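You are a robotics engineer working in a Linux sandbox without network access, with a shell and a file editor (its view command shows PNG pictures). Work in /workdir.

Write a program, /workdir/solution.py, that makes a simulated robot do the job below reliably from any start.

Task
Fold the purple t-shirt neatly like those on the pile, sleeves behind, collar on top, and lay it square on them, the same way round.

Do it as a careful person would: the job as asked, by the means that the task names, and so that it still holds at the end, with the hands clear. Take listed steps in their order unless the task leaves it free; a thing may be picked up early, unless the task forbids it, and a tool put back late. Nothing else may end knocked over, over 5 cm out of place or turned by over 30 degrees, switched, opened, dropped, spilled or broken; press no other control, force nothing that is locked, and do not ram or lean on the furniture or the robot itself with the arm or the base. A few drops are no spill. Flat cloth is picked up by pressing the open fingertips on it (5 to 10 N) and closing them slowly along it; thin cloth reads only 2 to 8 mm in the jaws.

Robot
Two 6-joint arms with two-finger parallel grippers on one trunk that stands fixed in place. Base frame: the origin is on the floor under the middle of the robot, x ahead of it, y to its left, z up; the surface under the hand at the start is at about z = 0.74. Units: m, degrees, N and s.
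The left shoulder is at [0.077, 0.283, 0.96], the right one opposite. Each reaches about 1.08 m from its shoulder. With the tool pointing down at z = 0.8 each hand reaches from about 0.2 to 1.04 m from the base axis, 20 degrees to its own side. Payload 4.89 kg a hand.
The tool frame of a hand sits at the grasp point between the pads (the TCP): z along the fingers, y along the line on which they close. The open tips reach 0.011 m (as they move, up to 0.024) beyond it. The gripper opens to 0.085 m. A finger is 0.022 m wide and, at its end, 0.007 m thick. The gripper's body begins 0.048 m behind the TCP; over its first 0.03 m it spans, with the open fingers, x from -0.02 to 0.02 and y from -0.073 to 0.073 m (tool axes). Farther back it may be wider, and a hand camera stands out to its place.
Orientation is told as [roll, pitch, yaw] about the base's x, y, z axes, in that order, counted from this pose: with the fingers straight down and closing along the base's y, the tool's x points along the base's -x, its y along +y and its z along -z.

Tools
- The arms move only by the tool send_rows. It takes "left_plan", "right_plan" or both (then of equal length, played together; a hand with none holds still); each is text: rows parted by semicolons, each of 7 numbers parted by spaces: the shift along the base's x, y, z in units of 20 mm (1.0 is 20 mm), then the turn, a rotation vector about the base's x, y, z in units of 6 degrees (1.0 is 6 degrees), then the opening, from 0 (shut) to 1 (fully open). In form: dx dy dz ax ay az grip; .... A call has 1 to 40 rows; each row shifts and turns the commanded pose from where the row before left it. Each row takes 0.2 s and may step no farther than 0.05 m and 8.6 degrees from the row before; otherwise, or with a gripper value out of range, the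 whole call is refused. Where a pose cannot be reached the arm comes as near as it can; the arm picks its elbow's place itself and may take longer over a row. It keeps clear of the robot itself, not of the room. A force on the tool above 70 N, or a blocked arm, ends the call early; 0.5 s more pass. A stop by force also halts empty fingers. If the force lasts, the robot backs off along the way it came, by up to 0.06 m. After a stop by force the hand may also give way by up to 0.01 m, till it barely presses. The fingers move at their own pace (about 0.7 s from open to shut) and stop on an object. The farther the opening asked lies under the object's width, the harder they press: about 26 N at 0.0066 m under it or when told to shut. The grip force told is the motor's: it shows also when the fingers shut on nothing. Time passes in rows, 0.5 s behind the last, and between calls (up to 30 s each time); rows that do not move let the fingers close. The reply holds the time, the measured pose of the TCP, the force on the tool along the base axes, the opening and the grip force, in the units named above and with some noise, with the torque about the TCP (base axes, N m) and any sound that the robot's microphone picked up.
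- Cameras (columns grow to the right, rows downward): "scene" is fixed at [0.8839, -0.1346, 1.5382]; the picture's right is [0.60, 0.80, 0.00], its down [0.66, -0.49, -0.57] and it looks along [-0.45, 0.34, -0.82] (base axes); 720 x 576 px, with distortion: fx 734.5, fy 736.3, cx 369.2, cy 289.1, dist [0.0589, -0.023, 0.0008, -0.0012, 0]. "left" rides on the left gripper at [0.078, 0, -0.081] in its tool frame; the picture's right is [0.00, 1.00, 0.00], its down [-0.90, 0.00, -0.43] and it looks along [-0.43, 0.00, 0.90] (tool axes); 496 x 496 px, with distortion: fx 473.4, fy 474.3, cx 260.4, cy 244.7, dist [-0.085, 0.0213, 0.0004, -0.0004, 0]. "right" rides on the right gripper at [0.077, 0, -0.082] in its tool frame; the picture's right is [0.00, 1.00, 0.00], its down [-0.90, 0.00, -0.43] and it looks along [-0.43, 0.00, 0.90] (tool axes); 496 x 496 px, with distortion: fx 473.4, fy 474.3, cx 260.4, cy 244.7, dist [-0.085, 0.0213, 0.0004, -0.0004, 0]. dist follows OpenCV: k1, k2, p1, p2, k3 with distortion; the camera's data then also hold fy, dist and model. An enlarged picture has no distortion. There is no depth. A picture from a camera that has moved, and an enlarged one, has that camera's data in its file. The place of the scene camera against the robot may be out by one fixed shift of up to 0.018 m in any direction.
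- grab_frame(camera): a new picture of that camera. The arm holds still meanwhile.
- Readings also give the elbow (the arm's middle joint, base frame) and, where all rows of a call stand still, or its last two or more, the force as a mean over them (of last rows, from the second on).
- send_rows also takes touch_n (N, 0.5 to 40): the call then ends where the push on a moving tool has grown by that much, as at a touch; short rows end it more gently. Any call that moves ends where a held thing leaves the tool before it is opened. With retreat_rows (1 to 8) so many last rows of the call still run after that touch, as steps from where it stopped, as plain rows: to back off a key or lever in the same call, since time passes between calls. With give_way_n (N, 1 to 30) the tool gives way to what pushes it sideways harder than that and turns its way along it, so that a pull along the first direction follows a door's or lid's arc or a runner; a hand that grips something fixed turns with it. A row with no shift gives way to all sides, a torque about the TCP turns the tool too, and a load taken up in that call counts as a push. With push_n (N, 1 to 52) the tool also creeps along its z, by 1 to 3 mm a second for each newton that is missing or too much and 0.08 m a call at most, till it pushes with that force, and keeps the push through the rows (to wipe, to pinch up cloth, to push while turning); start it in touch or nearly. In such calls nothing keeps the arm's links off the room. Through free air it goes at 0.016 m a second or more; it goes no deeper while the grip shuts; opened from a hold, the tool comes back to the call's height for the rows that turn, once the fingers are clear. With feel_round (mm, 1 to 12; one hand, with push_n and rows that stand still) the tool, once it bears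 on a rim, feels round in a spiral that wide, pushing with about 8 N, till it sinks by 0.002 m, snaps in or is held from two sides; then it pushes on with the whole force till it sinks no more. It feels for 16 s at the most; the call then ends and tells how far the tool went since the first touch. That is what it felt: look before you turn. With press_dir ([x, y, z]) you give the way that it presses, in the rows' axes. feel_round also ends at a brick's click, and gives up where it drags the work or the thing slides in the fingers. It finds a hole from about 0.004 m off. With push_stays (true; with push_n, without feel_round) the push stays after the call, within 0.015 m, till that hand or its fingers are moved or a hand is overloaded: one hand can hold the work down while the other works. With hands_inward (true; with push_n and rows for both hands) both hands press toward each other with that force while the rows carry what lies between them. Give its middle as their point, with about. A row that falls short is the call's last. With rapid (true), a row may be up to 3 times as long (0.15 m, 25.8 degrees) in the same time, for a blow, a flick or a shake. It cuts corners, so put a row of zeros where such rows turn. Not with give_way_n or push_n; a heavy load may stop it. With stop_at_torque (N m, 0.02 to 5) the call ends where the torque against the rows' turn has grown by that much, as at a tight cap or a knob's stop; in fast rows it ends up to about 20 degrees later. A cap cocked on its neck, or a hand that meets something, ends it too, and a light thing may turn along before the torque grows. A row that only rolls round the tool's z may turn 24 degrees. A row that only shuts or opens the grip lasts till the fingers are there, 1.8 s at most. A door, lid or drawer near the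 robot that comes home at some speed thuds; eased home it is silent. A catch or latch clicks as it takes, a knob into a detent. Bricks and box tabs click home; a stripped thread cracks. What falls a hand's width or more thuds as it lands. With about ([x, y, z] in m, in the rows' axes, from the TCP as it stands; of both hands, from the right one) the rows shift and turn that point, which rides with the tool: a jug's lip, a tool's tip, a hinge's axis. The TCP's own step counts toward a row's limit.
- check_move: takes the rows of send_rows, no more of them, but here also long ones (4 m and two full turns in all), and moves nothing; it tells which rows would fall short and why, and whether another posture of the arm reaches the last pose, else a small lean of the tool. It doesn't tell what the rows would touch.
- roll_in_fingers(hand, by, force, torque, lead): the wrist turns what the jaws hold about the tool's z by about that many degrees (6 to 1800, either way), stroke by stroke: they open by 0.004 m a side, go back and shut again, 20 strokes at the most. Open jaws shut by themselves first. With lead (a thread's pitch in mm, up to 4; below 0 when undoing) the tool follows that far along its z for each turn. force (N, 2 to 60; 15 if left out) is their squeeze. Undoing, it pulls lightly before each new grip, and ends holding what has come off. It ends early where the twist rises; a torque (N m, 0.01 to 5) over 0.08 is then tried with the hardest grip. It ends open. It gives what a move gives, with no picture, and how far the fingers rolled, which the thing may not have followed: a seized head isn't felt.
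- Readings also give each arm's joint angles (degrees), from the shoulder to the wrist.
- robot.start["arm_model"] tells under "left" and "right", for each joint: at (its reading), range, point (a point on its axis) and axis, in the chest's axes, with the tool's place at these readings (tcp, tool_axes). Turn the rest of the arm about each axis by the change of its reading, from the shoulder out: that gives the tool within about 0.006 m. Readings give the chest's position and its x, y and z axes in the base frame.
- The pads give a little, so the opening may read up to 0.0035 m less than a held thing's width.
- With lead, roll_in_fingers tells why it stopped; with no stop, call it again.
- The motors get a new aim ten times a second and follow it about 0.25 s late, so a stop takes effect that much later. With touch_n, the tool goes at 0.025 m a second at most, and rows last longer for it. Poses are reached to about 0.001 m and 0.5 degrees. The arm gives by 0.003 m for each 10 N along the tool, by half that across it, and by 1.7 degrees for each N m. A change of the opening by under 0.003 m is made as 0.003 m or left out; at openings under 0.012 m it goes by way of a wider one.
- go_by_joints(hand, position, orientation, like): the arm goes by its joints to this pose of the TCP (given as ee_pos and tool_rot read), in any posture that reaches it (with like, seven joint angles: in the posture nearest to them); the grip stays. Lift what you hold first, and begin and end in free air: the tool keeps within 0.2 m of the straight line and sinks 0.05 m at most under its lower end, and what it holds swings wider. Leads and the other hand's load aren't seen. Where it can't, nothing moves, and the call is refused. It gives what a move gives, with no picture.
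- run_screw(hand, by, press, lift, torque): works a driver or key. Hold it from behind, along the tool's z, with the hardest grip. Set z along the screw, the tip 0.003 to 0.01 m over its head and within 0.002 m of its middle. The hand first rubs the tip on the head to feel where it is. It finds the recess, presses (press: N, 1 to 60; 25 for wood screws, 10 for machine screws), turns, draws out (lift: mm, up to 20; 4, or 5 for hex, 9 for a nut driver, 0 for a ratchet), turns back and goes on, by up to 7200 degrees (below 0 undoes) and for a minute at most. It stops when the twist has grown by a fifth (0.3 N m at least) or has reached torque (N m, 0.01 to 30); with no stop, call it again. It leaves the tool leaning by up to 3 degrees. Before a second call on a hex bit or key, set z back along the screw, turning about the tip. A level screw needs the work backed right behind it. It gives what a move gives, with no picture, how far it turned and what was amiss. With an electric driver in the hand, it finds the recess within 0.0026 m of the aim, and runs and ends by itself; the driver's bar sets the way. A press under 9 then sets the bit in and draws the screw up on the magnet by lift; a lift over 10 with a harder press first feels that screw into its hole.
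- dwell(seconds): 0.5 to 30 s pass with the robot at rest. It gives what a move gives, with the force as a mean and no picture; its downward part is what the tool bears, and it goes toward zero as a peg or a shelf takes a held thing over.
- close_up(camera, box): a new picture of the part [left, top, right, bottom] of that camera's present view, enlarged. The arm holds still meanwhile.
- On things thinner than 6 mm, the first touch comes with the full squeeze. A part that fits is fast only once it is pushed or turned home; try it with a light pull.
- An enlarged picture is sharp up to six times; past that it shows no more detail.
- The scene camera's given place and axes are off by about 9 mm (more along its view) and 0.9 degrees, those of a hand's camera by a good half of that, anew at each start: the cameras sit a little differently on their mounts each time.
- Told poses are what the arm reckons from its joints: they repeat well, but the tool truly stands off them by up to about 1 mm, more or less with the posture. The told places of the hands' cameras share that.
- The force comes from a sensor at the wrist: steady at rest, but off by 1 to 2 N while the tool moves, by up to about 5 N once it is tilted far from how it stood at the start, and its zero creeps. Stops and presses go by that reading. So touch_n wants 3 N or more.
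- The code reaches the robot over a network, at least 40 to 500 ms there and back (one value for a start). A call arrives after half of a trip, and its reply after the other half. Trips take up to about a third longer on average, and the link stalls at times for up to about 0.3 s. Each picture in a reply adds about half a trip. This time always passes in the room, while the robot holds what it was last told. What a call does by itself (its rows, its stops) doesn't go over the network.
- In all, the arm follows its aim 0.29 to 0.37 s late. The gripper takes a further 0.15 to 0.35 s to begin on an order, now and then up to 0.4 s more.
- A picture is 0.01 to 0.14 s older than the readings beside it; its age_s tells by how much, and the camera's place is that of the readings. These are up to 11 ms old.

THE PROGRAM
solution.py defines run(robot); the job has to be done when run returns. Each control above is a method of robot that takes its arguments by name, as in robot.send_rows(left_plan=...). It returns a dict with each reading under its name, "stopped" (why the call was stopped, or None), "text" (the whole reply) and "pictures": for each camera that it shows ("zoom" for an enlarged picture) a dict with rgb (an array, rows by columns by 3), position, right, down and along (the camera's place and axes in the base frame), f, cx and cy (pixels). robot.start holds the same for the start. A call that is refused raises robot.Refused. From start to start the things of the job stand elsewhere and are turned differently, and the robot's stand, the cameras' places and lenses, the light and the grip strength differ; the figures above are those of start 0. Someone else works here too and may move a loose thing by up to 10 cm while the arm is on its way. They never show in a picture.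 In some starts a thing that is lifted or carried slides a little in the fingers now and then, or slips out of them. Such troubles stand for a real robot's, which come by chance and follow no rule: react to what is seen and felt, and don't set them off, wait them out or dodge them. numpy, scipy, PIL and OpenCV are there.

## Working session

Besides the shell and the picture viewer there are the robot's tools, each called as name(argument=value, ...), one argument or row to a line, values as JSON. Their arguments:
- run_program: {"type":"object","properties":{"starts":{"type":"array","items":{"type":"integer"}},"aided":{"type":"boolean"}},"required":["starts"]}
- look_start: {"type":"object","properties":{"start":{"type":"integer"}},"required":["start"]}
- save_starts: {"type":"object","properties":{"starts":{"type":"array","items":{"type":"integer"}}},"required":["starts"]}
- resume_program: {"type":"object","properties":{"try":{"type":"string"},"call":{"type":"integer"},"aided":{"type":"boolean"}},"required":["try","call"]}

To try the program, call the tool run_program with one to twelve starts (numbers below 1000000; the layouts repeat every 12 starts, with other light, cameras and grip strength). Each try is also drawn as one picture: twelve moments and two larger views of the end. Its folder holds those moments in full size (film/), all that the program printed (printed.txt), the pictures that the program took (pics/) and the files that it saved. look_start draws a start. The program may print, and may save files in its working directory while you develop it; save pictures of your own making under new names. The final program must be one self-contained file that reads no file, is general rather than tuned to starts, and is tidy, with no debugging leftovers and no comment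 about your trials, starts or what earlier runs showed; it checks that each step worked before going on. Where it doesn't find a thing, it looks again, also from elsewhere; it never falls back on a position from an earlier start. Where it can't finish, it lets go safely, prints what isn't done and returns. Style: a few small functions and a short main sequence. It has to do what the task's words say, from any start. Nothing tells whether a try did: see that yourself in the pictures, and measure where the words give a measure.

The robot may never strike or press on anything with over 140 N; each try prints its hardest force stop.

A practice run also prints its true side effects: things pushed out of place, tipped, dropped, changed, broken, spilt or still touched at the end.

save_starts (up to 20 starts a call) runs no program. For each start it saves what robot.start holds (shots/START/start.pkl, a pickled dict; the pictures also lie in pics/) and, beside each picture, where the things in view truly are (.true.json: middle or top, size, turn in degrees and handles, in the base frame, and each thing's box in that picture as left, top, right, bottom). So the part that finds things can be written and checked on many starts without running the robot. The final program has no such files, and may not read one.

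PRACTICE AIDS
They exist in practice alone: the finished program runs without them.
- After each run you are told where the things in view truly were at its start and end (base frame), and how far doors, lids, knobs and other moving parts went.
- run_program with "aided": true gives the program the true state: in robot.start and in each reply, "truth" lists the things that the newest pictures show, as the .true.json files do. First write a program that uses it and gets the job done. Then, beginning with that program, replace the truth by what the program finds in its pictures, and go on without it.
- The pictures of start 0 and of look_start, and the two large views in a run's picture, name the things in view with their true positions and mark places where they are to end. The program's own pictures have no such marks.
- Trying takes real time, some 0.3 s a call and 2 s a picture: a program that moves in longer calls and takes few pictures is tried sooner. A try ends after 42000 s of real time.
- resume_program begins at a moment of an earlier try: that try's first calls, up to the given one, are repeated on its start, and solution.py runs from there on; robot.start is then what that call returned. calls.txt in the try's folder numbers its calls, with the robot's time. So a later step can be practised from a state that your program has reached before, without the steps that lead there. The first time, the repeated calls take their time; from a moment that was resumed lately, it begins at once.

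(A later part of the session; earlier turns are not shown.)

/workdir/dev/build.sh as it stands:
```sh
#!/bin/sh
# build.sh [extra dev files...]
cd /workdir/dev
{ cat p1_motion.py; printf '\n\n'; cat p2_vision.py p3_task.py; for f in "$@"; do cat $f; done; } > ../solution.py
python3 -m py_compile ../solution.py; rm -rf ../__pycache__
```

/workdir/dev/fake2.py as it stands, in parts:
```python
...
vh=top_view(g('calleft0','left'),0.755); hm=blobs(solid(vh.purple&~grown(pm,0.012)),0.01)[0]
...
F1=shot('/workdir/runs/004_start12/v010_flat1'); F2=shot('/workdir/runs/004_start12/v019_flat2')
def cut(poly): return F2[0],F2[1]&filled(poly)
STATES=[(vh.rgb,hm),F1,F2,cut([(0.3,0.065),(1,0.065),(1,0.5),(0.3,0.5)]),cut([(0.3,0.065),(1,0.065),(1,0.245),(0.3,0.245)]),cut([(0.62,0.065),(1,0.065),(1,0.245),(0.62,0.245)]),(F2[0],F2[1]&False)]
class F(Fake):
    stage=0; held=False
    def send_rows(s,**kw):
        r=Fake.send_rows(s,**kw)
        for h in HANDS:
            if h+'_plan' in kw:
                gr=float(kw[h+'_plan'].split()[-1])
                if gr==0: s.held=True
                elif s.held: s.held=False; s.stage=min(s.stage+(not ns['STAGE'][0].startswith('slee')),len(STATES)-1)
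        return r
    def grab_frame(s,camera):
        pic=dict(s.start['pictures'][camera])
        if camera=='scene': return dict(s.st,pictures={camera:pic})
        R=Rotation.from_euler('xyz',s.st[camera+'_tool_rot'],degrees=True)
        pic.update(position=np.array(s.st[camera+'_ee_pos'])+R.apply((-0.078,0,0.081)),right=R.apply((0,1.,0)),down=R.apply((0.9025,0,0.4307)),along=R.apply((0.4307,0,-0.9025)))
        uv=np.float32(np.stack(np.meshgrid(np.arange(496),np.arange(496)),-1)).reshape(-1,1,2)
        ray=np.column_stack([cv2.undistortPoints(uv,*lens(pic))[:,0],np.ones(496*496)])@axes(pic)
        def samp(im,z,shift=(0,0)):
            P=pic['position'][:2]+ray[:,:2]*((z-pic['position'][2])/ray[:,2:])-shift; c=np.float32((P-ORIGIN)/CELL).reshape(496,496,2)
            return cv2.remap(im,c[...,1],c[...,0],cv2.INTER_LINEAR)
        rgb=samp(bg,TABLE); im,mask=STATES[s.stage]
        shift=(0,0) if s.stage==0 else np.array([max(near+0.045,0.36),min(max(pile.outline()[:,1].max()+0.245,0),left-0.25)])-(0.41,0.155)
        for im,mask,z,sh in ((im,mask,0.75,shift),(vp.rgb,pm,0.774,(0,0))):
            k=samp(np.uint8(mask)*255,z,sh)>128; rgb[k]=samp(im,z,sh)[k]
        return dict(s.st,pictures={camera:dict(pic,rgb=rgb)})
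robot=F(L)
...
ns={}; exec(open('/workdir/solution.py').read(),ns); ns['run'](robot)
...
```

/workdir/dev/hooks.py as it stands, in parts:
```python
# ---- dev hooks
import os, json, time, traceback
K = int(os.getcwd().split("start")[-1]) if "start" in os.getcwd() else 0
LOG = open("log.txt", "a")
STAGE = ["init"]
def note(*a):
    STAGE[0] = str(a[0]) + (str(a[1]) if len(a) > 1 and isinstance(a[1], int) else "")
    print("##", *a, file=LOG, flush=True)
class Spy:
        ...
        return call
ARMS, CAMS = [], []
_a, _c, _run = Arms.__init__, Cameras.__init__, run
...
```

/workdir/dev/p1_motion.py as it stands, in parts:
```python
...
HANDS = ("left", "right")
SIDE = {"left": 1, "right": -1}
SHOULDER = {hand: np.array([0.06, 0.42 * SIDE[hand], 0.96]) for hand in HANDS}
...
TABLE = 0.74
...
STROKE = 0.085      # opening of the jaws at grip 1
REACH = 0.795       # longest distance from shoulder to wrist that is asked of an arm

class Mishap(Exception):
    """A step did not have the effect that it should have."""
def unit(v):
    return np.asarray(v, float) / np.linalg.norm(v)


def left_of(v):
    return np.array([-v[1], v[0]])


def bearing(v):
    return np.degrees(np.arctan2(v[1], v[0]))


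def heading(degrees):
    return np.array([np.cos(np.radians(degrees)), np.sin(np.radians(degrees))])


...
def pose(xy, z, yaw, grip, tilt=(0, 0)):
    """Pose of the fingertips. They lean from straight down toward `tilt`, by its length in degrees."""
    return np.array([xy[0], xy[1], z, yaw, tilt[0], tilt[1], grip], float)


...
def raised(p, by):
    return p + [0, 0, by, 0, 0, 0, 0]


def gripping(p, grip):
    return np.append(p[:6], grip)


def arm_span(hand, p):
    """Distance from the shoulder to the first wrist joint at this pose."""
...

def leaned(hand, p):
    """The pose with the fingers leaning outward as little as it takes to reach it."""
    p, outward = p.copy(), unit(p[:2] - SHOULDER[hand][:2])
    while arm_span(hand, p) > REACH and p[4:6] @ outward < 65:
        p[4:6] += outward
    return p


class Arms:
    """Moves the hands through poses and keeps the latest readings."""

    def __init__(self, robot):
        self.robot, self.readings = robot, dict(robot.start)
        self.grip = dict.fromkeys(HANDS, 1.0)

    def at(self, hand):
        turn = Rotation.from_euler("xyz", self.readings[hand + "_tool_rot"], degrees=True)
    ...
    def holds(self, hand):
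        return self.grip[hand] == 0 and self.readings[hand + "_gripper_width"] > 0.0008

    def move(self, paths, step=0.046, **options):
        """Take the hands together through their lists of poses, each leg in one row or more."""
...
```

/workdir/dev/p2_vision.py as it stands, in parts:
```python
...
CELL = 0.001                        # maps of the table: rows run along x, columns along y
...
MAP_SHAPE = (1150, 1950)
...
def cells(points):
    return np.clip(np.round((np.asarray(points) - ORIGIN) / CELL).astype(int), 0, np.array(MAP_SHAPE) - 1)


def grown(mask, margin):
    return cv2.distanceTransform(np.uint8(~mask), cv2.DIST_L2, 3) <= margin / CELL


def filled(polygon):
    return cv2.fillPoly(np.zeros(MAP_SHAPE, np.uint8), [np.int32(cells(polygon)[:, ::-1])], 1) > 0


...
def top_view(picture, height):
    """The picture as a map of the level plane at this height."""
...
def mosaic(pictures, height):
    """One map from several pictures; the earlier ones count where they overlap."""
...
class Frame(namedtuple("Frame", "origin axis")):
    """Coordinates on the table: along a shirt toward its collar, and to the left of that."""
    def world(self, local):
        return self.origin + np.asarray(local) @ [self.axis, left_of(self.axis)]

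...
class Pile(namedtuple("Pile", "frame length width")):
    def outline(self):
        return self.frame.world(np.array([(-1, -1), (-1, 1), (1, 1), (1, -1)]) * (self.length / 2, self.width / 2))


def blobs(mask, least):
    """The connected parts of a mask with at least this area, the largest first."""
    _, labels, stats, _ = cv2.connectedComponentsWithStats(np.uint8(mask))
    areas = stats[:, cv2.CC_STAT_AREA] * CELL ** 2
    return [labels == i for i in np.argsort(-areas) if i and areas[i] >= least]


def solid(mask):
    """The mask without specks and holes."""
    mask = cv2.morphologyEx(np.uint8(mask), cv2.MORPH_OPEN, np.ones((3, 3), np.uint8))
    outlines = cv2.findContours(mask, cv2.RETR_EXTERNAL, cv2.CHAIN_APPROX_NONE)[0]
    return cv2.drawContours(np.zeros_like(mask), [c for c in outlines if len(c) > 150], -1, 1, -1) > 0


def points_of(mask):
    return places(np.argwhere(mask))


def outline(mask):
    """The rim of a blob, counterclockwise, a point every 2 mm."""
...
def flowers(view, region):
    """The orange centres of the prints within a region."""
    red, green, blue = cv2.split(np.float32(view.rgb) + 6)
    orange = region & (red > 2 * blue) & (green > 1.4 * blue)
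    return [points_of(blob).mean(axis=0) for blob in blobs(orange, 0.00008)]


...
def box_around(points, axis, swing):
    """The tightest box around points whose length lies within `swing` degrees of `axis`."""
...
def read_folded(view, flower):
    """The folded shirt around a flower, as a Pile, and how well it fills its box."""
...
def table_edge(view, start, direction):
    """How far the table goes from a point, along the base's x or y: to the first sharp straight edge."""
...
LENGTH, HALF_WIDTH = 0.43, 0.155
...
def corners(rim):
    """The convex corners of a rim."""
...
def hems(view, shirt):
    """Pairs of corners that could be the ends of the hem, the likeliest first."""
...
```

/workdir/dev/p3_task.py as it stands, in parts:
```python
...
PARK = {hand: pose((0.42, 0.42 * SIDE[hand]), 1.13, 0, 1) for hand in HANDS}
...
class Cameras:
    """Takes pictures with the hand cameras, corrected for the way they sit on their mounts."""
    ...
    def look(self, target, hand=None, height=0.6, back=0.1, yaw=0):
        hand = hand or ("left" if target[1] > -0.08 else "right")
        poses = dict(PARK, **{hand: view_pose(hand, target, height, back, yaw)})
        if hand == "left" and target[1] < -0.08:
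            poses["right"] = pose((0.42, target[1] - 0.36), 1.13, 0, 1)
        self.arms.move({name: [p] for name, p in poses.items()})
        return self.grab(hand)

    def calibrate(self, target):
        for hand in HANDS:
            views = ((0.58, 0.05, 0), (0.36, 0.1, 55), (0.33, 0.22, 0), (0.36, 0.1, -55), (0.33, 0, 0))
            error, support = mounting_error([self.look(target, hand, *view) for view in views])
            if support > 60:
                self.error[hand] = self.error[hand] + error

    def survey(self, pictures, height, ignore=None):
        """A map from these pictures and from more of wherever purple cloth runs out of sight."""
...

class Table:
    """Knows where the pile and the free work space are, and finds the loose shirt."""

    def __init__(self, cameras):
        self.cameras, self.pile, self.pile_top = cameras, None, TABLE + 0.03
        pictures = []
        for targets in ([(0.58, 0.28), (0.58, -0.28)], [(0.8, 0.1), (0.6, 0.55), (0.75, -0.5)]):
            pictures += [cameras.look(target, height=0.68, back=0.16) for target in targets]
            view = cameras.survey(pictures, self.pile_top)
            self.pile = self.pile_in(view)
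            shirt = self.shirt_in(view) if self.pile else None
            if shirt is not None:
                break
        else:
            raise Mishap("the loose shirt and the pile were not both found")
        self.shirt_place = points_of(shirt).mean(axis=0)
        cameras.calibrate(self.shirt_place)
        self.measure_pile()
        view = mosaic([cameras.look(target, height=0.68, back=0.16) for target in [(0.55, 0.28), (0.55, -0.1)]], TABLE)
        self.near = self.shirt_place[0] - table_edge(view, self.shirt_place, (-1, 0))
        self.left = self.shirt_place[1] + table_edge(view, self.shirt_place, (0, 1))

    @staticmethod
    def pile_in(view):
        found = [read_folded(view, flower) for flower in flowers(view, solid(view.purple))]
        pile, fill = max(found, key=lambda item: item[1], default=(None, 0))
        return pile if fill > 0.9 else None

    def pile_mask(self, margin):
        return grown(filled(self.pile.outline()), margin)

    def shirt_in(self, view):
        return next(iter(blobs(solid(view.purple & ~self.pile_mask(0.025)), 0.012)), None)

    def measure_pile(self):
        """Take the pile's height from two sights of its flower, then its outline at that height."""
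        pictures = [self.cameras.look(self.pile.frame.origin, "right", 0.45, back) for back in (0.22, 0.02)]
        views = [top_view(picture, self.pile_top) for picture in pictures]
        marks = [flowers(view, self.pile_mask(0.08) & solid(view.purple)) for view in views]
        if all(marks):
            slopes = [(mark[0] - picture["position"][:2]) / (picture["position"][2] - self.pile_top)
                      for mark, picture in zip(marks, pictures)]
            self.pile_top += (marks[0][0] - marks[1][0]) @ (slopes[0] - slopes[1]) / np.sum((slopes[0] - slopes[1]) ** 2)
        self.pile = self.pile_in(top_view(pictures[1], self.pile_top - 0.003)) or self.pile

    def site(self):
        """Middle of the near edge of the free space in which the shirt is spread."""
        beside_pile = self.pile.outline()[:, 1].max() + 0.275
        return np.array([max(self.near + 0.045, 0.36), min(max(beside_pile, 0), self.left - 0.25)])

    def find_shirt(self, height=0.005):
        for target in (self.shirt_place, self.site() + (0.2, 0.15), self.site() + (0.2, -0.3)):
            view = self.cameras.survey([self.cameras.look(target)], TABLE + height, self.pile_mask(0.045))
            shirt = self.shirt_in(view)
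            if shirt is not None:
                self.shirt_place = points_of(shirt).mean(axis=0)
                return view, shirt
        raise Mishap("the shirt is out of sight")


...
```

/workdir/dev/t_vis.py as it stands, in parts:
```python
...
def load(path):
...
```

```bash
cd /workdir/dev; python3 - <<'E'
s=open('p1_motion.py').read()
s=s.replace("REACH = 0.795 ","REACH = 0.805 ")
a=s.index('def leaned'); b=s.index('class Arms')
s=s[:a]+'''def leaned(hand, p):
    """The pose with the fingers leaning outward as little as it takes to reach it, else the nearest one."""
    p, outward = p.copy(), unit(p[:2] - SHOULDER[hand][:2])
    while arm_span(hand, p) > REACH:
        p += [0, 0, 0, 0, *outward, 0] if p[4:6] @ outward < 58 else [*-0.001 * outward, 0, 0, 0, 0, 0]
    return p


'''+s[b:]
s=s.replace('''def gripping(p, grip):''','''def shifted(p, by):
    return p + [*by, 0, 0, 0, 0, 0]


def gripping(p, grip):''')
open('p1_motion.py','w').write(s)

s=open('p3_task.py').read()
a=s.index('class Table'); 
s=s[:a]+'''class Table:
    """Knows where the pile and the free work space are, and finds the loose shirt."""

    def __init__(self, cameras):
        self.cameras, self.pile, self.pile_top = cameras, None, TABLE + 0.03
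        pictures = []
        for targets in ([(0.58, 0.28), (0.58, -0.28)], [(0.8, 0.1), (0.6, 0.55), (0.75, -0.5)]):
            pictures += [cameras.look(target, height=0.68, back=0.16) for target in targets]
            view = cameras.survey(pictures, self.pile_top)
            self.pile = self.pile_in(view)
            shirt = self.shirt_in(view) if self.pile else None
            if shirt is not None:
                break
        else:
            raise Mishap("the loose shirt and the pile were not both found")
        self.shirt_place = points_of(shirt).mean(axis=0)
        cameras.calibrate(self.shirt_place)
        self.pile_top = self.print_over_pile()[1] or self.pile_top
        self.find_pile()
        view = mosaic([cameras.look(target, height=0.68, back=0.16) for target in [(0.55, 0.28), (0.55, -0.1)]], TABLE)
        self.near = self.shirt_place[0] - table_edge(view, self.shirt_place, (-1, 0))
        self.left = self.shirt_place[1] + table_edge(view, self.shirt_place, (0, 1))

    @staticmethod
    def pile_in(view):
        found = [read_folded(view, flower) for flower in flowers(view, solid(view.purple))]
        pile, fill = max(found, key=lambda item: item[1], default=(None, 0))
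        return pile if fill > 0.9 else None

    def pile_mask(self, margin):
        return grown(filled(self.pile.outline()), margin)

    def shirt_in(self, view):
        return next(iter(blobs(solid(view.purple & ~self.pile_mask(0.025)), 0.012)), None)

    def print_over_pile(self):
        """Place and height of the topmost flower at the pile, from two sights of it."""
        pictures = [self.cameras.look(self.pile.frame.origin, "right", 0.45, back) for back in (0.22, 0.02)]
        views = [top_view(picture, self.pile_top) for picture in pictures]
        marks = [flowers(view, self.pile_mask(0.08) & solid(view.purple)) for view in views]
        if not all(marks):
            return None, None
        slopes = [(mark[0] - picture["position"][:2]) / (picture["position"][2] - self.pile_top)
                  for mark, picture in zip(marks, pictures)]
        rise = (marks[0][0] - marks[1][0]) @ (slopes[0] - slopes[1]) / np.sum((slopes[0] - slopes[1]) ** 2)
        return marks[1][0] - rise * slopes[1], self.pile_top + rise

    def view_of_pile(self, rise):
        return top_view(self.cameras.look(self.pile.frame.origin, "right", 0.45, 0.02), self.pile_top + rise)

    def find_pile(self):
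        """Measure the pile where it is now."""
        for height in (0.45, 0.65):
            picture = self.cameras.look(self.pile.frame.origin, "right", height, 0.02)
            pile = self.pile_in(top_view(picture, self.pile_top - 0.003))
            if pile:
                self.pile = pile
                return
        raise Mishap("the pile is not to be seen")

    def site(self):
        """Where the hem is to lie when the shirt is spread beside the pile, its collar toward the robot."""
        x = max(self.near + 0.475, 0.82)
        rim = points_of(self.pile_mask(0.05))
        clear = np.max(rim[:, 1] + np.where(rim[:, 0] < x - 0.23, 0.22, HALF_WIDTH))
        return np.array([x, min(max(clear, 0.04), self.left - 0.24)])

    def find_shirt(self, height=0.005):
        for target in (self.shirt_place, self.site() + (-0.25, 0.15), self.site() + (-0.25, -0.3)):
            view = self.cameras.survey([self.cameras.look(target)], TABLE + height, self.pile_mask(0.045))
            shirt = self.shirt_in(view)
            if shirt is not None:
                self.shirt_place = points_of(shirt).mean(axis=0)
                return view, shirt
        raise Mishap("the shirt is out of sight")


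# ------------------------------------------------------------------ handling cloth

OPENING = 0.038     # with which the fingertips are set on thin cloth
HANG = TABLE + 0.45

Grasp = namedtuple("Grasp", "pose sweep")


def grasp_at(hand, xy, yaw, opening=OPENING):
    """Fingertips on the table, leaning and turned as far as the reach needs, but so that both stay level."""
    for turn in sorted(range(-60, 61, 10), key=abs):
        for tilt in sorted(range(-36, 37, 2), key=abs):
            p = pose(xy, TABLE + 0.011 * abs(np.sin(np.radians(tilt))), yaw + turn, opening / STROKE, tilt * heading(yaw + turn))
            if arm_span(hand, raised(p, 0.03)) < REACH:
                return Grasp(p, np.zeros(2))
    raise Mishap("the cloth is out of reach")


def edge_grasp(hand, edge, inward, about_yaw, bite=0.021, opening=OPENING, slant=0):
    """One finger stays on the cloth, `bite` from its edge; the other sweeps the edge up against it."""
    yaw = about_yaw + (bearing(inward) - about_yaw) % 180 - 90
    p = grasp_at(hand, edge + (bite - opening / 2) * inward, yaw, opening).pose
    p[4:6] += slant * inward
    return Grasp(raised(p, opening / 2 * np.sin(np.radians(slant))), (opening / 2 - 0.004) * inward)


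def pinch(arms, grasps):
    """Press the open fingertips on the cloth and close them slowly along it; a hand that misses bites deeper."""
    arms.move({hand: [raised(grasp.pose, 0.16)] for hand, grasp in grasps.items()})
    shares = [0] * 4 + list(np.linspace(0, 1, 8)[1:]) + [1, 1]
    for deeper in (0, 0.5):
        arms.move({hand: [raised(shifted(grasp.pose, deeper * grasp.sweep), z) for z in (0.035, 0.007)]
                   for hand, grasp in grasps.items()})
        arms.move({hand: [arms.at(hand) + [*share * grasp.sweep, 0, 0.8 * (i % 2), 0, 0, -share * arms.grip[hand]]
                          for i, share in enumerate(shares)] for hand, grasp in grasps.items()}, push_n=7)
        grasps = {hand: grasp for hand, grasp in grasps.items() if not arms.holds(hand)}
        if not grasps:
            return
        note("missed", list(grasps))
        arms.move({hand: [gripping(raised(arms.at(hand), 0.03), grasp.pose[6])] for hand, grasp in grasps.items()})
    raise Mishap("the fingers did not catch the cloth")


def check_hold(arms, hands):
    if not all(arms.holds(hand) for hand in hands):
        raise Mishap("the cloth has slipped from the fingers")


def let_go(arms, wipes):
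    """Open the hands and wipe the edges that stood in their jaws down flat, along the given ways."""
    check_hold(arms, wipes)
    paths = {}
    for hand, wipe in wipes.items():
        opened = shifted(gripping(arms.at(hand), 0.3), 0.011 * unit(wipe))
        wiped = shifted(opened, wipe)
        paths[hand] = [opened, opened, wiped, raised(wiped, 0.02), raised(wiped, 0.04)]
    arms.move(paths, 0.022)
    arms.move({hand: [raised(arms.at(hand), 0.12)] for hand in wipes})


def put_down(arms, table):
    """Lay down whatever the hands still hold, on the free space, and take them clear."""
    held = [hand for hand in HANDS if arms.holds(hand)]
    arms.move({hand: [gripping(raised(arms.at(hand), max(0, z - arms.at(hand)[2])), 0 if hand in held else 0.5) for z in (0, 1.0)]
               for hand in HANDS})
    if held:
        across = {hand: 0.08 * SIDE[hand] * (len(held) - 1) for hand in held}
        arms.move({hand: [pose(table.site() + (along, across[hand]), z, 0, 0) if hand in held else PARK[hand]
                          for along, z in ((-0.42, HANG), (-0.1, TABLE + 0.03))] for hand in HANDS})
        arms.move({hand: [gripping(raised(arms.at(hand), z), 0.6) for z in (0, 0.2)] for hand in held})
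        table.shirt_place = table.site() - (0.25, 0)
    arms.move({hand: [PARK[hand]] for hand in HANDS})


# ------------------------------------------------------------------ spreading

def hand_line(places):
    """By how much the line from the right hand's place to the left one's is turned from the base's y."""
    return (bearing(places[0] - places[1]) + 90) % 360 - 180


def lay_out(arms, table, places, run):
    """Lift the shirt by two places, stretch it between the hands and drape it along a run on the table."""
    yaw, gap = hand_line(places), np.linalg.norm(places[0] - places[1])
    pinch(arms, {hand: grasp_at(hand, place, yaw) for hand, place in zip(HANDS, places)})

    def carry(stations, **options):
        arms.move({hand: [pose((x, y) + SIDE[hand] * width / 2 * heading(angle + 90), z, angle, 0)
                          for x, y, z, angle, width in stations] for hand in HANDS}, **options)

    def station(along, z, width):
        return (*run.world((along, 0)), z, bearing(run.axis), width)

    width = min(gap, 0.38) - 0.015
    carry(np.linspace((*np.mean(places, axis=0), TABLE + 0.1, yaw, gap - 0.005), station(0.12, HANG, width), 6))
    carry([station(0.12, HANG, 0.4)], touch_n=3)
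    check_hold(arms, HANDS)
    width = np.linalg.norm(arms.at("left")[:2] - arms.at("right")[:2]) - 0.002
    carry([station(0, HANG - 0.015, width), station(0.4, TABLE + 0.036, width), station(0.46, TABLE + 0.011, width)])
    let_go(arms, {hand: LAY_WIPE * SIDE[hand] * left_of(run.axis) + 0.005 * run.axis for hand in HANDS})
    table.shirt_place = run.world((0.25, 0))


def face_up(view, shirt):
    return np.sum(shirt & ~view.purple & ~grown(~shirt, 0.01)) * CELL ** 2 > 0.0008


def hem_places(hem, front_up):
    """Where the left and the right hand take the hem so that the shirt comes down on its face, if they can."""
    places = [corner.place + 0.015 * corner.inward for corner in hem.corners][::1 if front_up else -1]
    near = all(np.linalg.norm(place - SHOULDER[hand][:2]) < 1.02 for hand, place in zip(HANDS, places))
    return places if near and abs(hand_line(places)) < 118 else None


def tip_places(shirt, hem):
    """Two sharp tips far from each other, and from the hem if that is known."""
    tips = corners(outline(shirt))
    upper = [tip for tip in tips if hem and hem.frame.local(tip.place)[0] > 0.24]
    pairs = list(itertools.combinations(upper if len(upper) > 1 else tips, 2))
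    if not pairs:
        raise Mishap("the shirt shows no tips to lift it by")
    pair = max(pairs, key=lambda pair: np.linalg.norm(pair[0].place - pair[1].place) - 0.001 * (pair[0].angle + pair[1].angle))
    return sorted((tip.place + 0.021 * tip.inward for tip in pair), key=lambda place: -place[1])


def spread(arms, table):
    """Drape the shirt until it lies flat on its face with its collar toward the robot."""
    for attempt in range(ROUNDS):
        view, shirt = table.find_shirt()
        hem = next((hem for hem in hems(view, shirt) if hem.score > 0.85), None)
        note("spread", attempt, hem and np.round(hem[2:], 3), hem and round(bearing(hem.frame.axis)), face_up(view, shirt))
        if hem and hem.fit > 0.85 and hem.frame.axis[0] < -0.96 and not face_up(view, shirt):
            return shirt_frame(shirt, hem.frame), shirt
        places = hem and hem_places(hem, face_up(view, shirt))
        if places:
            lay_out(arms, table, places, Frame(table.site() - (0.46, 0), heading(0)))
        else:
            lay_out(arms, table, tip_places(shirt, hem), Frame(table.site() - (0.435, 0.19), heading(58)))
    raise Mishap("the shirt did not come to lie flat")


# ------------------------------------------------------------------ folding

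def collar_of(shirt, frame):
    points = points_of(shirt)
    along = frame.local(points)[:, 0]
    return points[along > along.max() - 0.03].mean(axis=0)


def shirt_frame(shirt, frame):
    """The frame from the middle of the hem through the middles of the body and the collar."""
    points = points_of(shirt)[::3]
    waist = points[abs(frame.local(points)[:, 0] - 0.11) < 0.08].mean(axis=0)
    frame = Frame(waist, unit(collar_of(shirt, frame) - waist))
    return Frame(frame.world((np.percentile(frame.local(points)[:, 0], 0.6), 0)), frame.axis)


def edge_at(local, across, share):
    """Where cloth ends along the shirt (share near 0: the hem's end, near 100: the collar's) at a place across it."""
    along = local[abs(local[:, 1] - across) < 0.011, 0]
    if len(along) < 100:
        raise Mishap("the shirt is folded too narrow")
    return np.percentile(along, share)


def turn_over(arms, grasps, goals, height, tilt):
    """Pinch the cloth and carry it over in a low arch to the goals."""
    pinch(arms, grasps)
    paths = {}
    for hand, goal in goals.items():
        start = arms.at(hand)
        way = goal - start[:2]
        end = pose(goal, TABLE + height, start[3], 0, KEEP_LEAN * grasps[hand].pose[4:6] - tilt * unit(way))
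        paths[hand] = [raised(start + (end - start) * (1 - np.cos(turn)) / 2, 0.36 * np.linalg.norm(way) * np.sin(turn))
                       for turn in np.linspace(0, np.pi, 11)[1:]]
    arms.move(paths)
    let_go(arms, dict.fromkeys(grasps, FOLD_WIPE * unit(way)))


def fold_side(arms, frame, shirt, side, half_width):
    """Fold one side with its sleeve onto the back: the left hand takes the hem's corner, the right one the sleeve."""
    rim = frame.local(outline(shirt)) * (1, side)
    inward = -side * left_of(frame.axis)
    edges = {"left": rim[np.argmax(np.where(abs(rim[:, 0] - 0.018) < 0.004, rim[:, 1], -1))],
             "right": rim[np.argmax(rim @ (SLEEVE_SLOPE, 1))] - (0.012, 0)}
    short = {"left": 0.008, "right": SLEEVE_SHORT}
    grasps = {hand: edge_grasp(hand, frame.world(edge * (1, side)), inward, 0, slant=SIDE_SLANT) for hand, edge in edges.items()}
    goals = {hand: frame.world((edge[0], side * (2 * half_width - edge[1] + short[hand]))) for hand, edge in edges.items()}
    note("side", side, edges, goals, frame)
    turn_over(arms, grasps, goals, 0.016, SIDE_TILT)


def fold_hem(arms, frame, shirt, length):
    """Fold the lower half onto the back of the upper one."""
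    local = frame.local(points_of(shirt))
    top = np.percentile(local[:, 0], 99.9)
    low, high = (np.percentile(local[abs(local[:, 0] - along) < 0.02, 1], [99, 1]).mean() for along in (0.03, 0.36))
    grasps, goals = {}, {}
    for hand in HANDS:
        across = -0.068 * SIDE[hand]
        hem = edge_at(local, low + across, 0.7)
        grasps[hand] = edge_grasp(hand, frame.world((hem, low + across)), frame.axis, -90 * SIDE[hand])
        goals[hand] = frame.world((2 * (top - length) - hem - 0.035, high + across))
    note("hem", top, low, high, goals, frame)
    turn_over(arms, grasps, goals, 0.022, 0)


def measure(shirt, frame, lengths, widths):
    """The box around the folded shirt, which has to be of about these sizes and to fill it."""
    box, length, width = box_around(points_of(shirt)[::5], frame.axis, 10)
    fill = shirt.sum() * CELL ** 2 / (length * width)
    note("measure", np.round([length, width, fill, bearing(box.axis)], 3), box.local(collar_of(shirt, box)).round(3))
    if not (lengths[0] < length < lengths[1] and widths[0] < width < widths[1] and fill > 0.8):
        raise Mishap("a fold is not neat")
    return Pile(box, length, width)


def fold(arms, table, frame, shirt):
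    """Fold the sides in and the hem up; returns the folded shirt's box and mask."""
    length, width = table.pile.length + 0.012, table.pile.width + 0.002
    for side in (1, -1):
        collar = collar_of(shirt, frame)
        fold_side(arms, frame, shirt, side, width / 2)
        shirt = table.find_shirt(0.008)[1]
        frame = Frame(frame.origin + collar_of(shirt, frame) - collar, frame.axis)
    measure(shirt, frame, (0.38, 0.47), (width - 0.035, width + 0.04))
    fold_hem(arms, frame, shirt, length)
    shirt = table.find_shirt(0.012)[1]
    return measure(shirt, frame, (length - 0.04, length + 0.04), (width - 0.035, width + 0.04)), shirt


# ------------------------------------------------------------------ stacking

def stack(arms, table, folded, shirt):
    """Lift the folded shirt by its shoulders with all its layers, and drape it on the pile, face up."""
    box, pile = folded.frame, table.pile.frame
    local, grasps, paths = box.local(points_of(shirt)), {}, {}
    for hand in HANDS:
        across = SIDE[hand] * (folded.width / 2 - 0.019)
        edge = edge_at(local, -across, 99)
        hang = edge + folded.length / 2 - COLLAR_BITE
        drape = [(0.3 * hang, 0.5 * hang), (0.55 * hang, hang + 0.01), (0.7 * hang, hang + 0.085)]
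        lean = leaned(hand, pose(pile.world((hang - folded.length / 2, across)), table.pile_top + 0.03, 0, 0))[4:6] @ left_of(pile.axis)
        turn = 90 * SIDE[hand] * (1 if abs(lean) > 20 else -1)
        grasp = edge_grasp(hand, box.world((edge, -across)), -box.axis, turn, COLLAR_BITE, COLLAR_BITE + 0.007, COLLAR_SLANT)
        grasps[hand] = grasp._replace(pose=grasp.pose + [0, 0, 0.011 * abs(np.sin(np.radians(lean))), 0, *-lean * left_of(box.axis), 0])
        paths[hand] = [pose(box.world((edge - COLLAR_BITE - along, -across)), TABLE + z, grasp.pose[3], 0, -lean * left_of(box.axis))
                       for along, z in drape]
        drape = [(-0.02, hang + 0.05), (-0.02, hang), (0.03, hang - 0.02), (0.5 * hang + 0.01, 0.65 * hang + 0.01),
                 (0.8 * hang + 0.005, 0.3 * hang + 0.015), (hang + 0.008, 0.03)]
        paths[hand] += [pose(pile.world((along - folded.length / 2, across)), table.pile_top + z, bearing(pile.axis) + turn, 0,
                             lean * left_of(pile.axis)) for along, z in drape]
    note("stack", grasps)
    pinch(arms, grasps)
    arms.move({hand: path[:4] for hand, path in paths.items()})
    check_hold(arms, HANDS)
    note("over")
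    arms.move({hand: path[4:] for hand, path in paths.items()}, 0.025)
    note("laid")
    let_go(arms, dict.fromkeys(HANDS, (COLLAR_BITE + 0.015) * pile.axis))


def check_stack(table):
    """The shirt has to lie on the pile with its print up, and within the pile's outline."""
    note("done")
    flower, top = table.print_over_pile()
    view = table.view_of_pile(0.02)
    cloth = max(blobs(solid(view.purple), 0.001), key=lambda blob: np.sum(blob & table.pile_mask(0)))
    local = table.pile.frame.local(points_of(cloth))
    note("final", flower is not None and (table.pile.frame.local(flower).round(3), round(top - table.pile_top, 3)), local.min(axis=0).round(3), local.max(axis=0).round(3))
    table.cameras.look(table.pile.frame.origin, "right", 0.27, 0.18)
    table.cameras.look(table.pile.frame.origin, "right", 0.27, 0.18, 70)


def run(robot):
    arms = Arms(robot)
    table = Table(Cameras(arms))
    note("table", table.pile, table.pile_top, table.near, table.left, table.site())
    for attempt in range(ATTEMPTS):
        try:
            folded, shirt = fold(arms, table, *spread(arms, table))
            table.find_pile()
            stack(arms, table, folded, shirt)
            check_stack(table)
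            return
        except Mishap as mishap:
            note("mishap", mishap)
            put_down(arms, table)
            if arms.readings["clock"] > 140:
                table.find_shirt()
                return
'''
open('p3_task.py','w').write(s)
E
cat > var3.py <<'E'
k = K % 12
ROUNDS, ATTEMPTS = 4, 2
LAY_WIPE = [0.035, 0.02][k % 3 == 2]
FOLD_WIPE = 0.03
KEEP_LEAN = 1
SIDE_TILT = [0, 25][k % 2]
SIDE_SLANT = [0, 0, 8, 8][k % 4]
SLEEVE_SLOPE, SLEEVE_SHORT = [(0.45, 0.02), (0.45, 0.008), (0.15, 0.02)][k // 4]
COLLAR_BITE, COLLAR_SLANT = [(0.04, 18), (0.05, 16)][k % 3 == 0]
_note = note
def note(*a):
    _note(*a)
    if a[0] in ("over", "laid") or a[0] == "missed":
        for cam in HANDS: ARMS[0].robot.grab_frame(camera=cam)
E
python3 - <<'E'
s=open('/workdir/dev/fake2.py').read()
a=s.index('def cut('); b=s.index('class F(')
s=s[:a]+'''def place(F,rot,src,dst):
    M=cv2.getRotationMatrix2D(tuple(float(v) for v in cells(src)[::-1]),0,1); c,s_=np.cos(np.radians(rot)),np.sin(np.radians(rot))
    R=np.array([[c,s_],[-s_,c]]); a=cells(src)[::-1]; b=cells(dst)[::-1]; M=np.column_stack([R,b-R@a])
    return cv2.warpAffine(F[0],M,MAP_SHAPE[::-1]),cv2.warpAffine(np.uint8(F[1]),M,MAP_SHAPE[::-1])>0
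def state(n):
    if n==0: return vh.rgb,hm
    site=ns['TABLES'][0].site()
    if n==1: return place(G1,58,S177,site-(0.435,0.19))
    if n<6: return place(G[n-2],180,(0.403,0.21),site)
    return G1[0],G1[1]&False
def shot2(f):
    v=top_view(load(glob.glob('/workdir/runs/008_start177/v*_'+f+'_left.png')[0][:-4]),0.745); return v.rgb,max(blobs(solid(v.purple),0.01),key=lambda b:points_of(b)[:,1].mean())
S177=(0.395,0.221); G1=shot2('spread0'); G=[shot2(f) for f in('spread1','side-1','side1','hem')]
STATES=[0]*7
'''+s[b:]
s=s.replace("im,mask=STATES[s.stage]","im,mask=state(s.stage)")
a=s.index("        shift=(0,0) if"); b=s.index("        for im,mask,z,sh")
s=s[:a]+"        shift=(0,0)\n"+s[b:]
s=s.replace("for h in HANDS:\n            if h+'_plan' in kw:","for h in HANDS[1:]:\n            if h+'_plan' in kw:")
open('/workdir/dev/fake2.py','w').write(s)
s=open('/workdir/dev/hooks.py').read()
s=s.replace("ARMS, CAMS = [], []","ARMS, CAMS, TABLES = [], [], []\n_t = Table.__init__\ndef _ti(self, c): TABLES.append(self); _t(self, c)\nTable.__init__ = _ti")
s=s.replace('''print("##", *a, file=LOG, flush=True)''','''print("##", re.sub(r"(\\.\\d{3})\\d+", r"\\1", " ".join(" ".join(str(x) for x in a).split())).replace("array", "").replace("np.float64", ""), file=LOG, flush=True)''')
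s=s.replace("import os,","import re, os,").replace('STAGE[0] = str(a[0])','if a[0] not in ("measure", "final"): STAGE[0] = str(a[0])')
open('/workdir/dev/hooks.py','w').write(s)
E
./build.sh hooks.py var3.py; for L in 1 5; do timeout 280 python3 fake2.py $L > /tmp/f$L.txt 2>&1 & done; wait; cat /tmp/f1.txt /tmp/f5.txt
```

```text
## table Pile(frame=Frame(origin=([ 0.780, -0.169]), axis=([0.844, 0.536])), length=(0.211), width=(0.179)) 0.774 0.455 0.644 [0.930 0.17 ]
## spread 0 None None False
## spread 1 [0.203 0.739 1.007] 89 False
## spread 2 [0.273 0.879 1.276] 179 False
## side 1 {'left': ([0.021 , 0.143]), 'right': ([0.347, 0.168])} {'left': ([0.912, 0.122]), 'right': ([0.586, 0.125])} Frame(origin=([0.932, 0.169 ]), axis=([-0.999, -0.028]))
## side -1 {'left': ([0.020, 0.083]), 'right': ([0.379, 0.088])} {'left': ([0.910, 0.274 ]), 'right': ([0.550, 0.270])} Frame(origin=([0.933, 0.168]), axis=([-0.999, -0.028]))
## measure [ 0.42 0.191 0.99 -179.851] [0.201 0.006]
## hem 0.423 0.006 0.001 {'left': ([0.570, 0.225]), 'right': ([0.568, 0.089])} Frame(origin=([0.934, 0.169]), axis=([-0.999, -0.028]))
## measure [ 0.217 0.191 0.976 -178.851] [0.097 0.004]
## stack {'left': Grasp(pose=([ 0.553, 0.234, 0.747 , -88.851 , 17.996, 0.360, 0.552]), sweep=([0.019, 0.000])), 'right': Grasp(pose=([5.512e-01, 8.149e-02, 7.472e-01, 9.114e+01, 1.799e+01, 3.609e-01, 5.529e-01]), sweep=([0.019, 0.000]))}
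## over
## laid
## done
## final (([-0.028, 0. ]), (0.0)) [-0.107 -0.087] [0.103 0.088]
[106 send9 t=179.8 real=11] l: [0.42, 0.
## table Pile(frame=Frame(origin=([ 0.508, -0.598]), axis=([ 0.982, -0.184])), length=(0.213), width=(0.178)) 0.774 0.340 0.239 [ 8.200e-01 -6.847e-04]
## spread 0 None None False
## spread 1 [0.202 0.74 1.015] 89 False
## spread 2 [0.272 0.881 1.285] 179 False
## side 1 {'left': ([0.020, 0.143]), 'right': ([0.348, 0.167])} {'left': ([ 0.802, -0.047]), 'right': ([ 0.473, -0.033])} Frame(origin=([ 8.215e-01, -7.010e-04]), axis=([-0.999, -0.032]))
## side -1 {'left': ([0.018, 0.082]), 'right': ([0.379, 0.088])} {'left': ([0.799, 0.103]), 'right': ([0.438, 0.085])} Frame(origin=([ 0.821, -0.001 ]), axis=([-0.999, -0.032]))
## measure [ 0.42 0.191 0.994 179.862] [0.201 0.004]
## hem 0.423 0.007 0.001 {'left': ([0.461 , 0.054]), 'right': ([ 0.460, -0.081])} Frame(origin=([ 8.229e-01, -6.406e-04]), axis=([-0.999, -0.032]))
## measure [ 0.216 0.191 0.979 179.862] [0.097 0.004]
## stack {'left': Grasp(pose=([ 4.445e-01, 6.627e-02, 7.541e-01, 8.986e+01, 1.790e+01, -3.875e+01, 5.529e-01]), sweep=([ 1.949e-02, -4.691e-05])), 'right': Grasp(pose=([ 4.384e-01, -8.698e-02, 7.472e-01, 8.986e+01, 1.799e+01, -4.330e-02, 5.529e-01]),
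## over
## laid
## done
## final (([-0.028, 0. ]), (-0.0)) [-0.104 -0.087] [0.106 0.088]
[106 send9 t=179.4 real=11] l: [0.42, 0.
```

```bash
cd /workdir; ls dev runs | head -100
```

```text
dev:
build.sh
cal.py
e1.py
e2.py
e3.py
e4.py
e5.py
fake.py
fake2.py
hooks.py
lib0.py
lib1.py
mksaved.py
mont.py
p1_motion.py
p1_old.py
p2_vision.py
p3_old.py
p3_task.py
saved.py
show.py
t.py
t_done.py
t_heap.py
t_hem.py
t_r1.py
t_reach.py
t_site.py
t_vis.py
var1.py
var2.py
var3.py
vis.py
x1.py
x2.py
x3.py
xlib.py

runs:
002_start0
003_start0
003_start12
003_start24
003_start36
003_start48
003_start60
004_start0
004_start108
004_start12
004_start120
004_start132
004_start24
004_start36
004_start48
004_start60
004_start72
004_start84
004_start96
005_start1
005_start10
005_start11
005_start144
005_start2
005_start3
005_start4
005_start5
005_start6
005_start7
005_start8
005_start9
006_start0
007_start156
007_start157
007_start158
007_start159
007_start160
007_start161
007_start162
007_start163
007_start164
007_start165
007_start166
007_start167
008_start168
008_start169
008_start170
008_start171
008_start172
008_start173
008_start174
008_start175
008_start176
008_start177
008_start178
008_start179
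009_start177
010_start177
011_start177
012_start177
```

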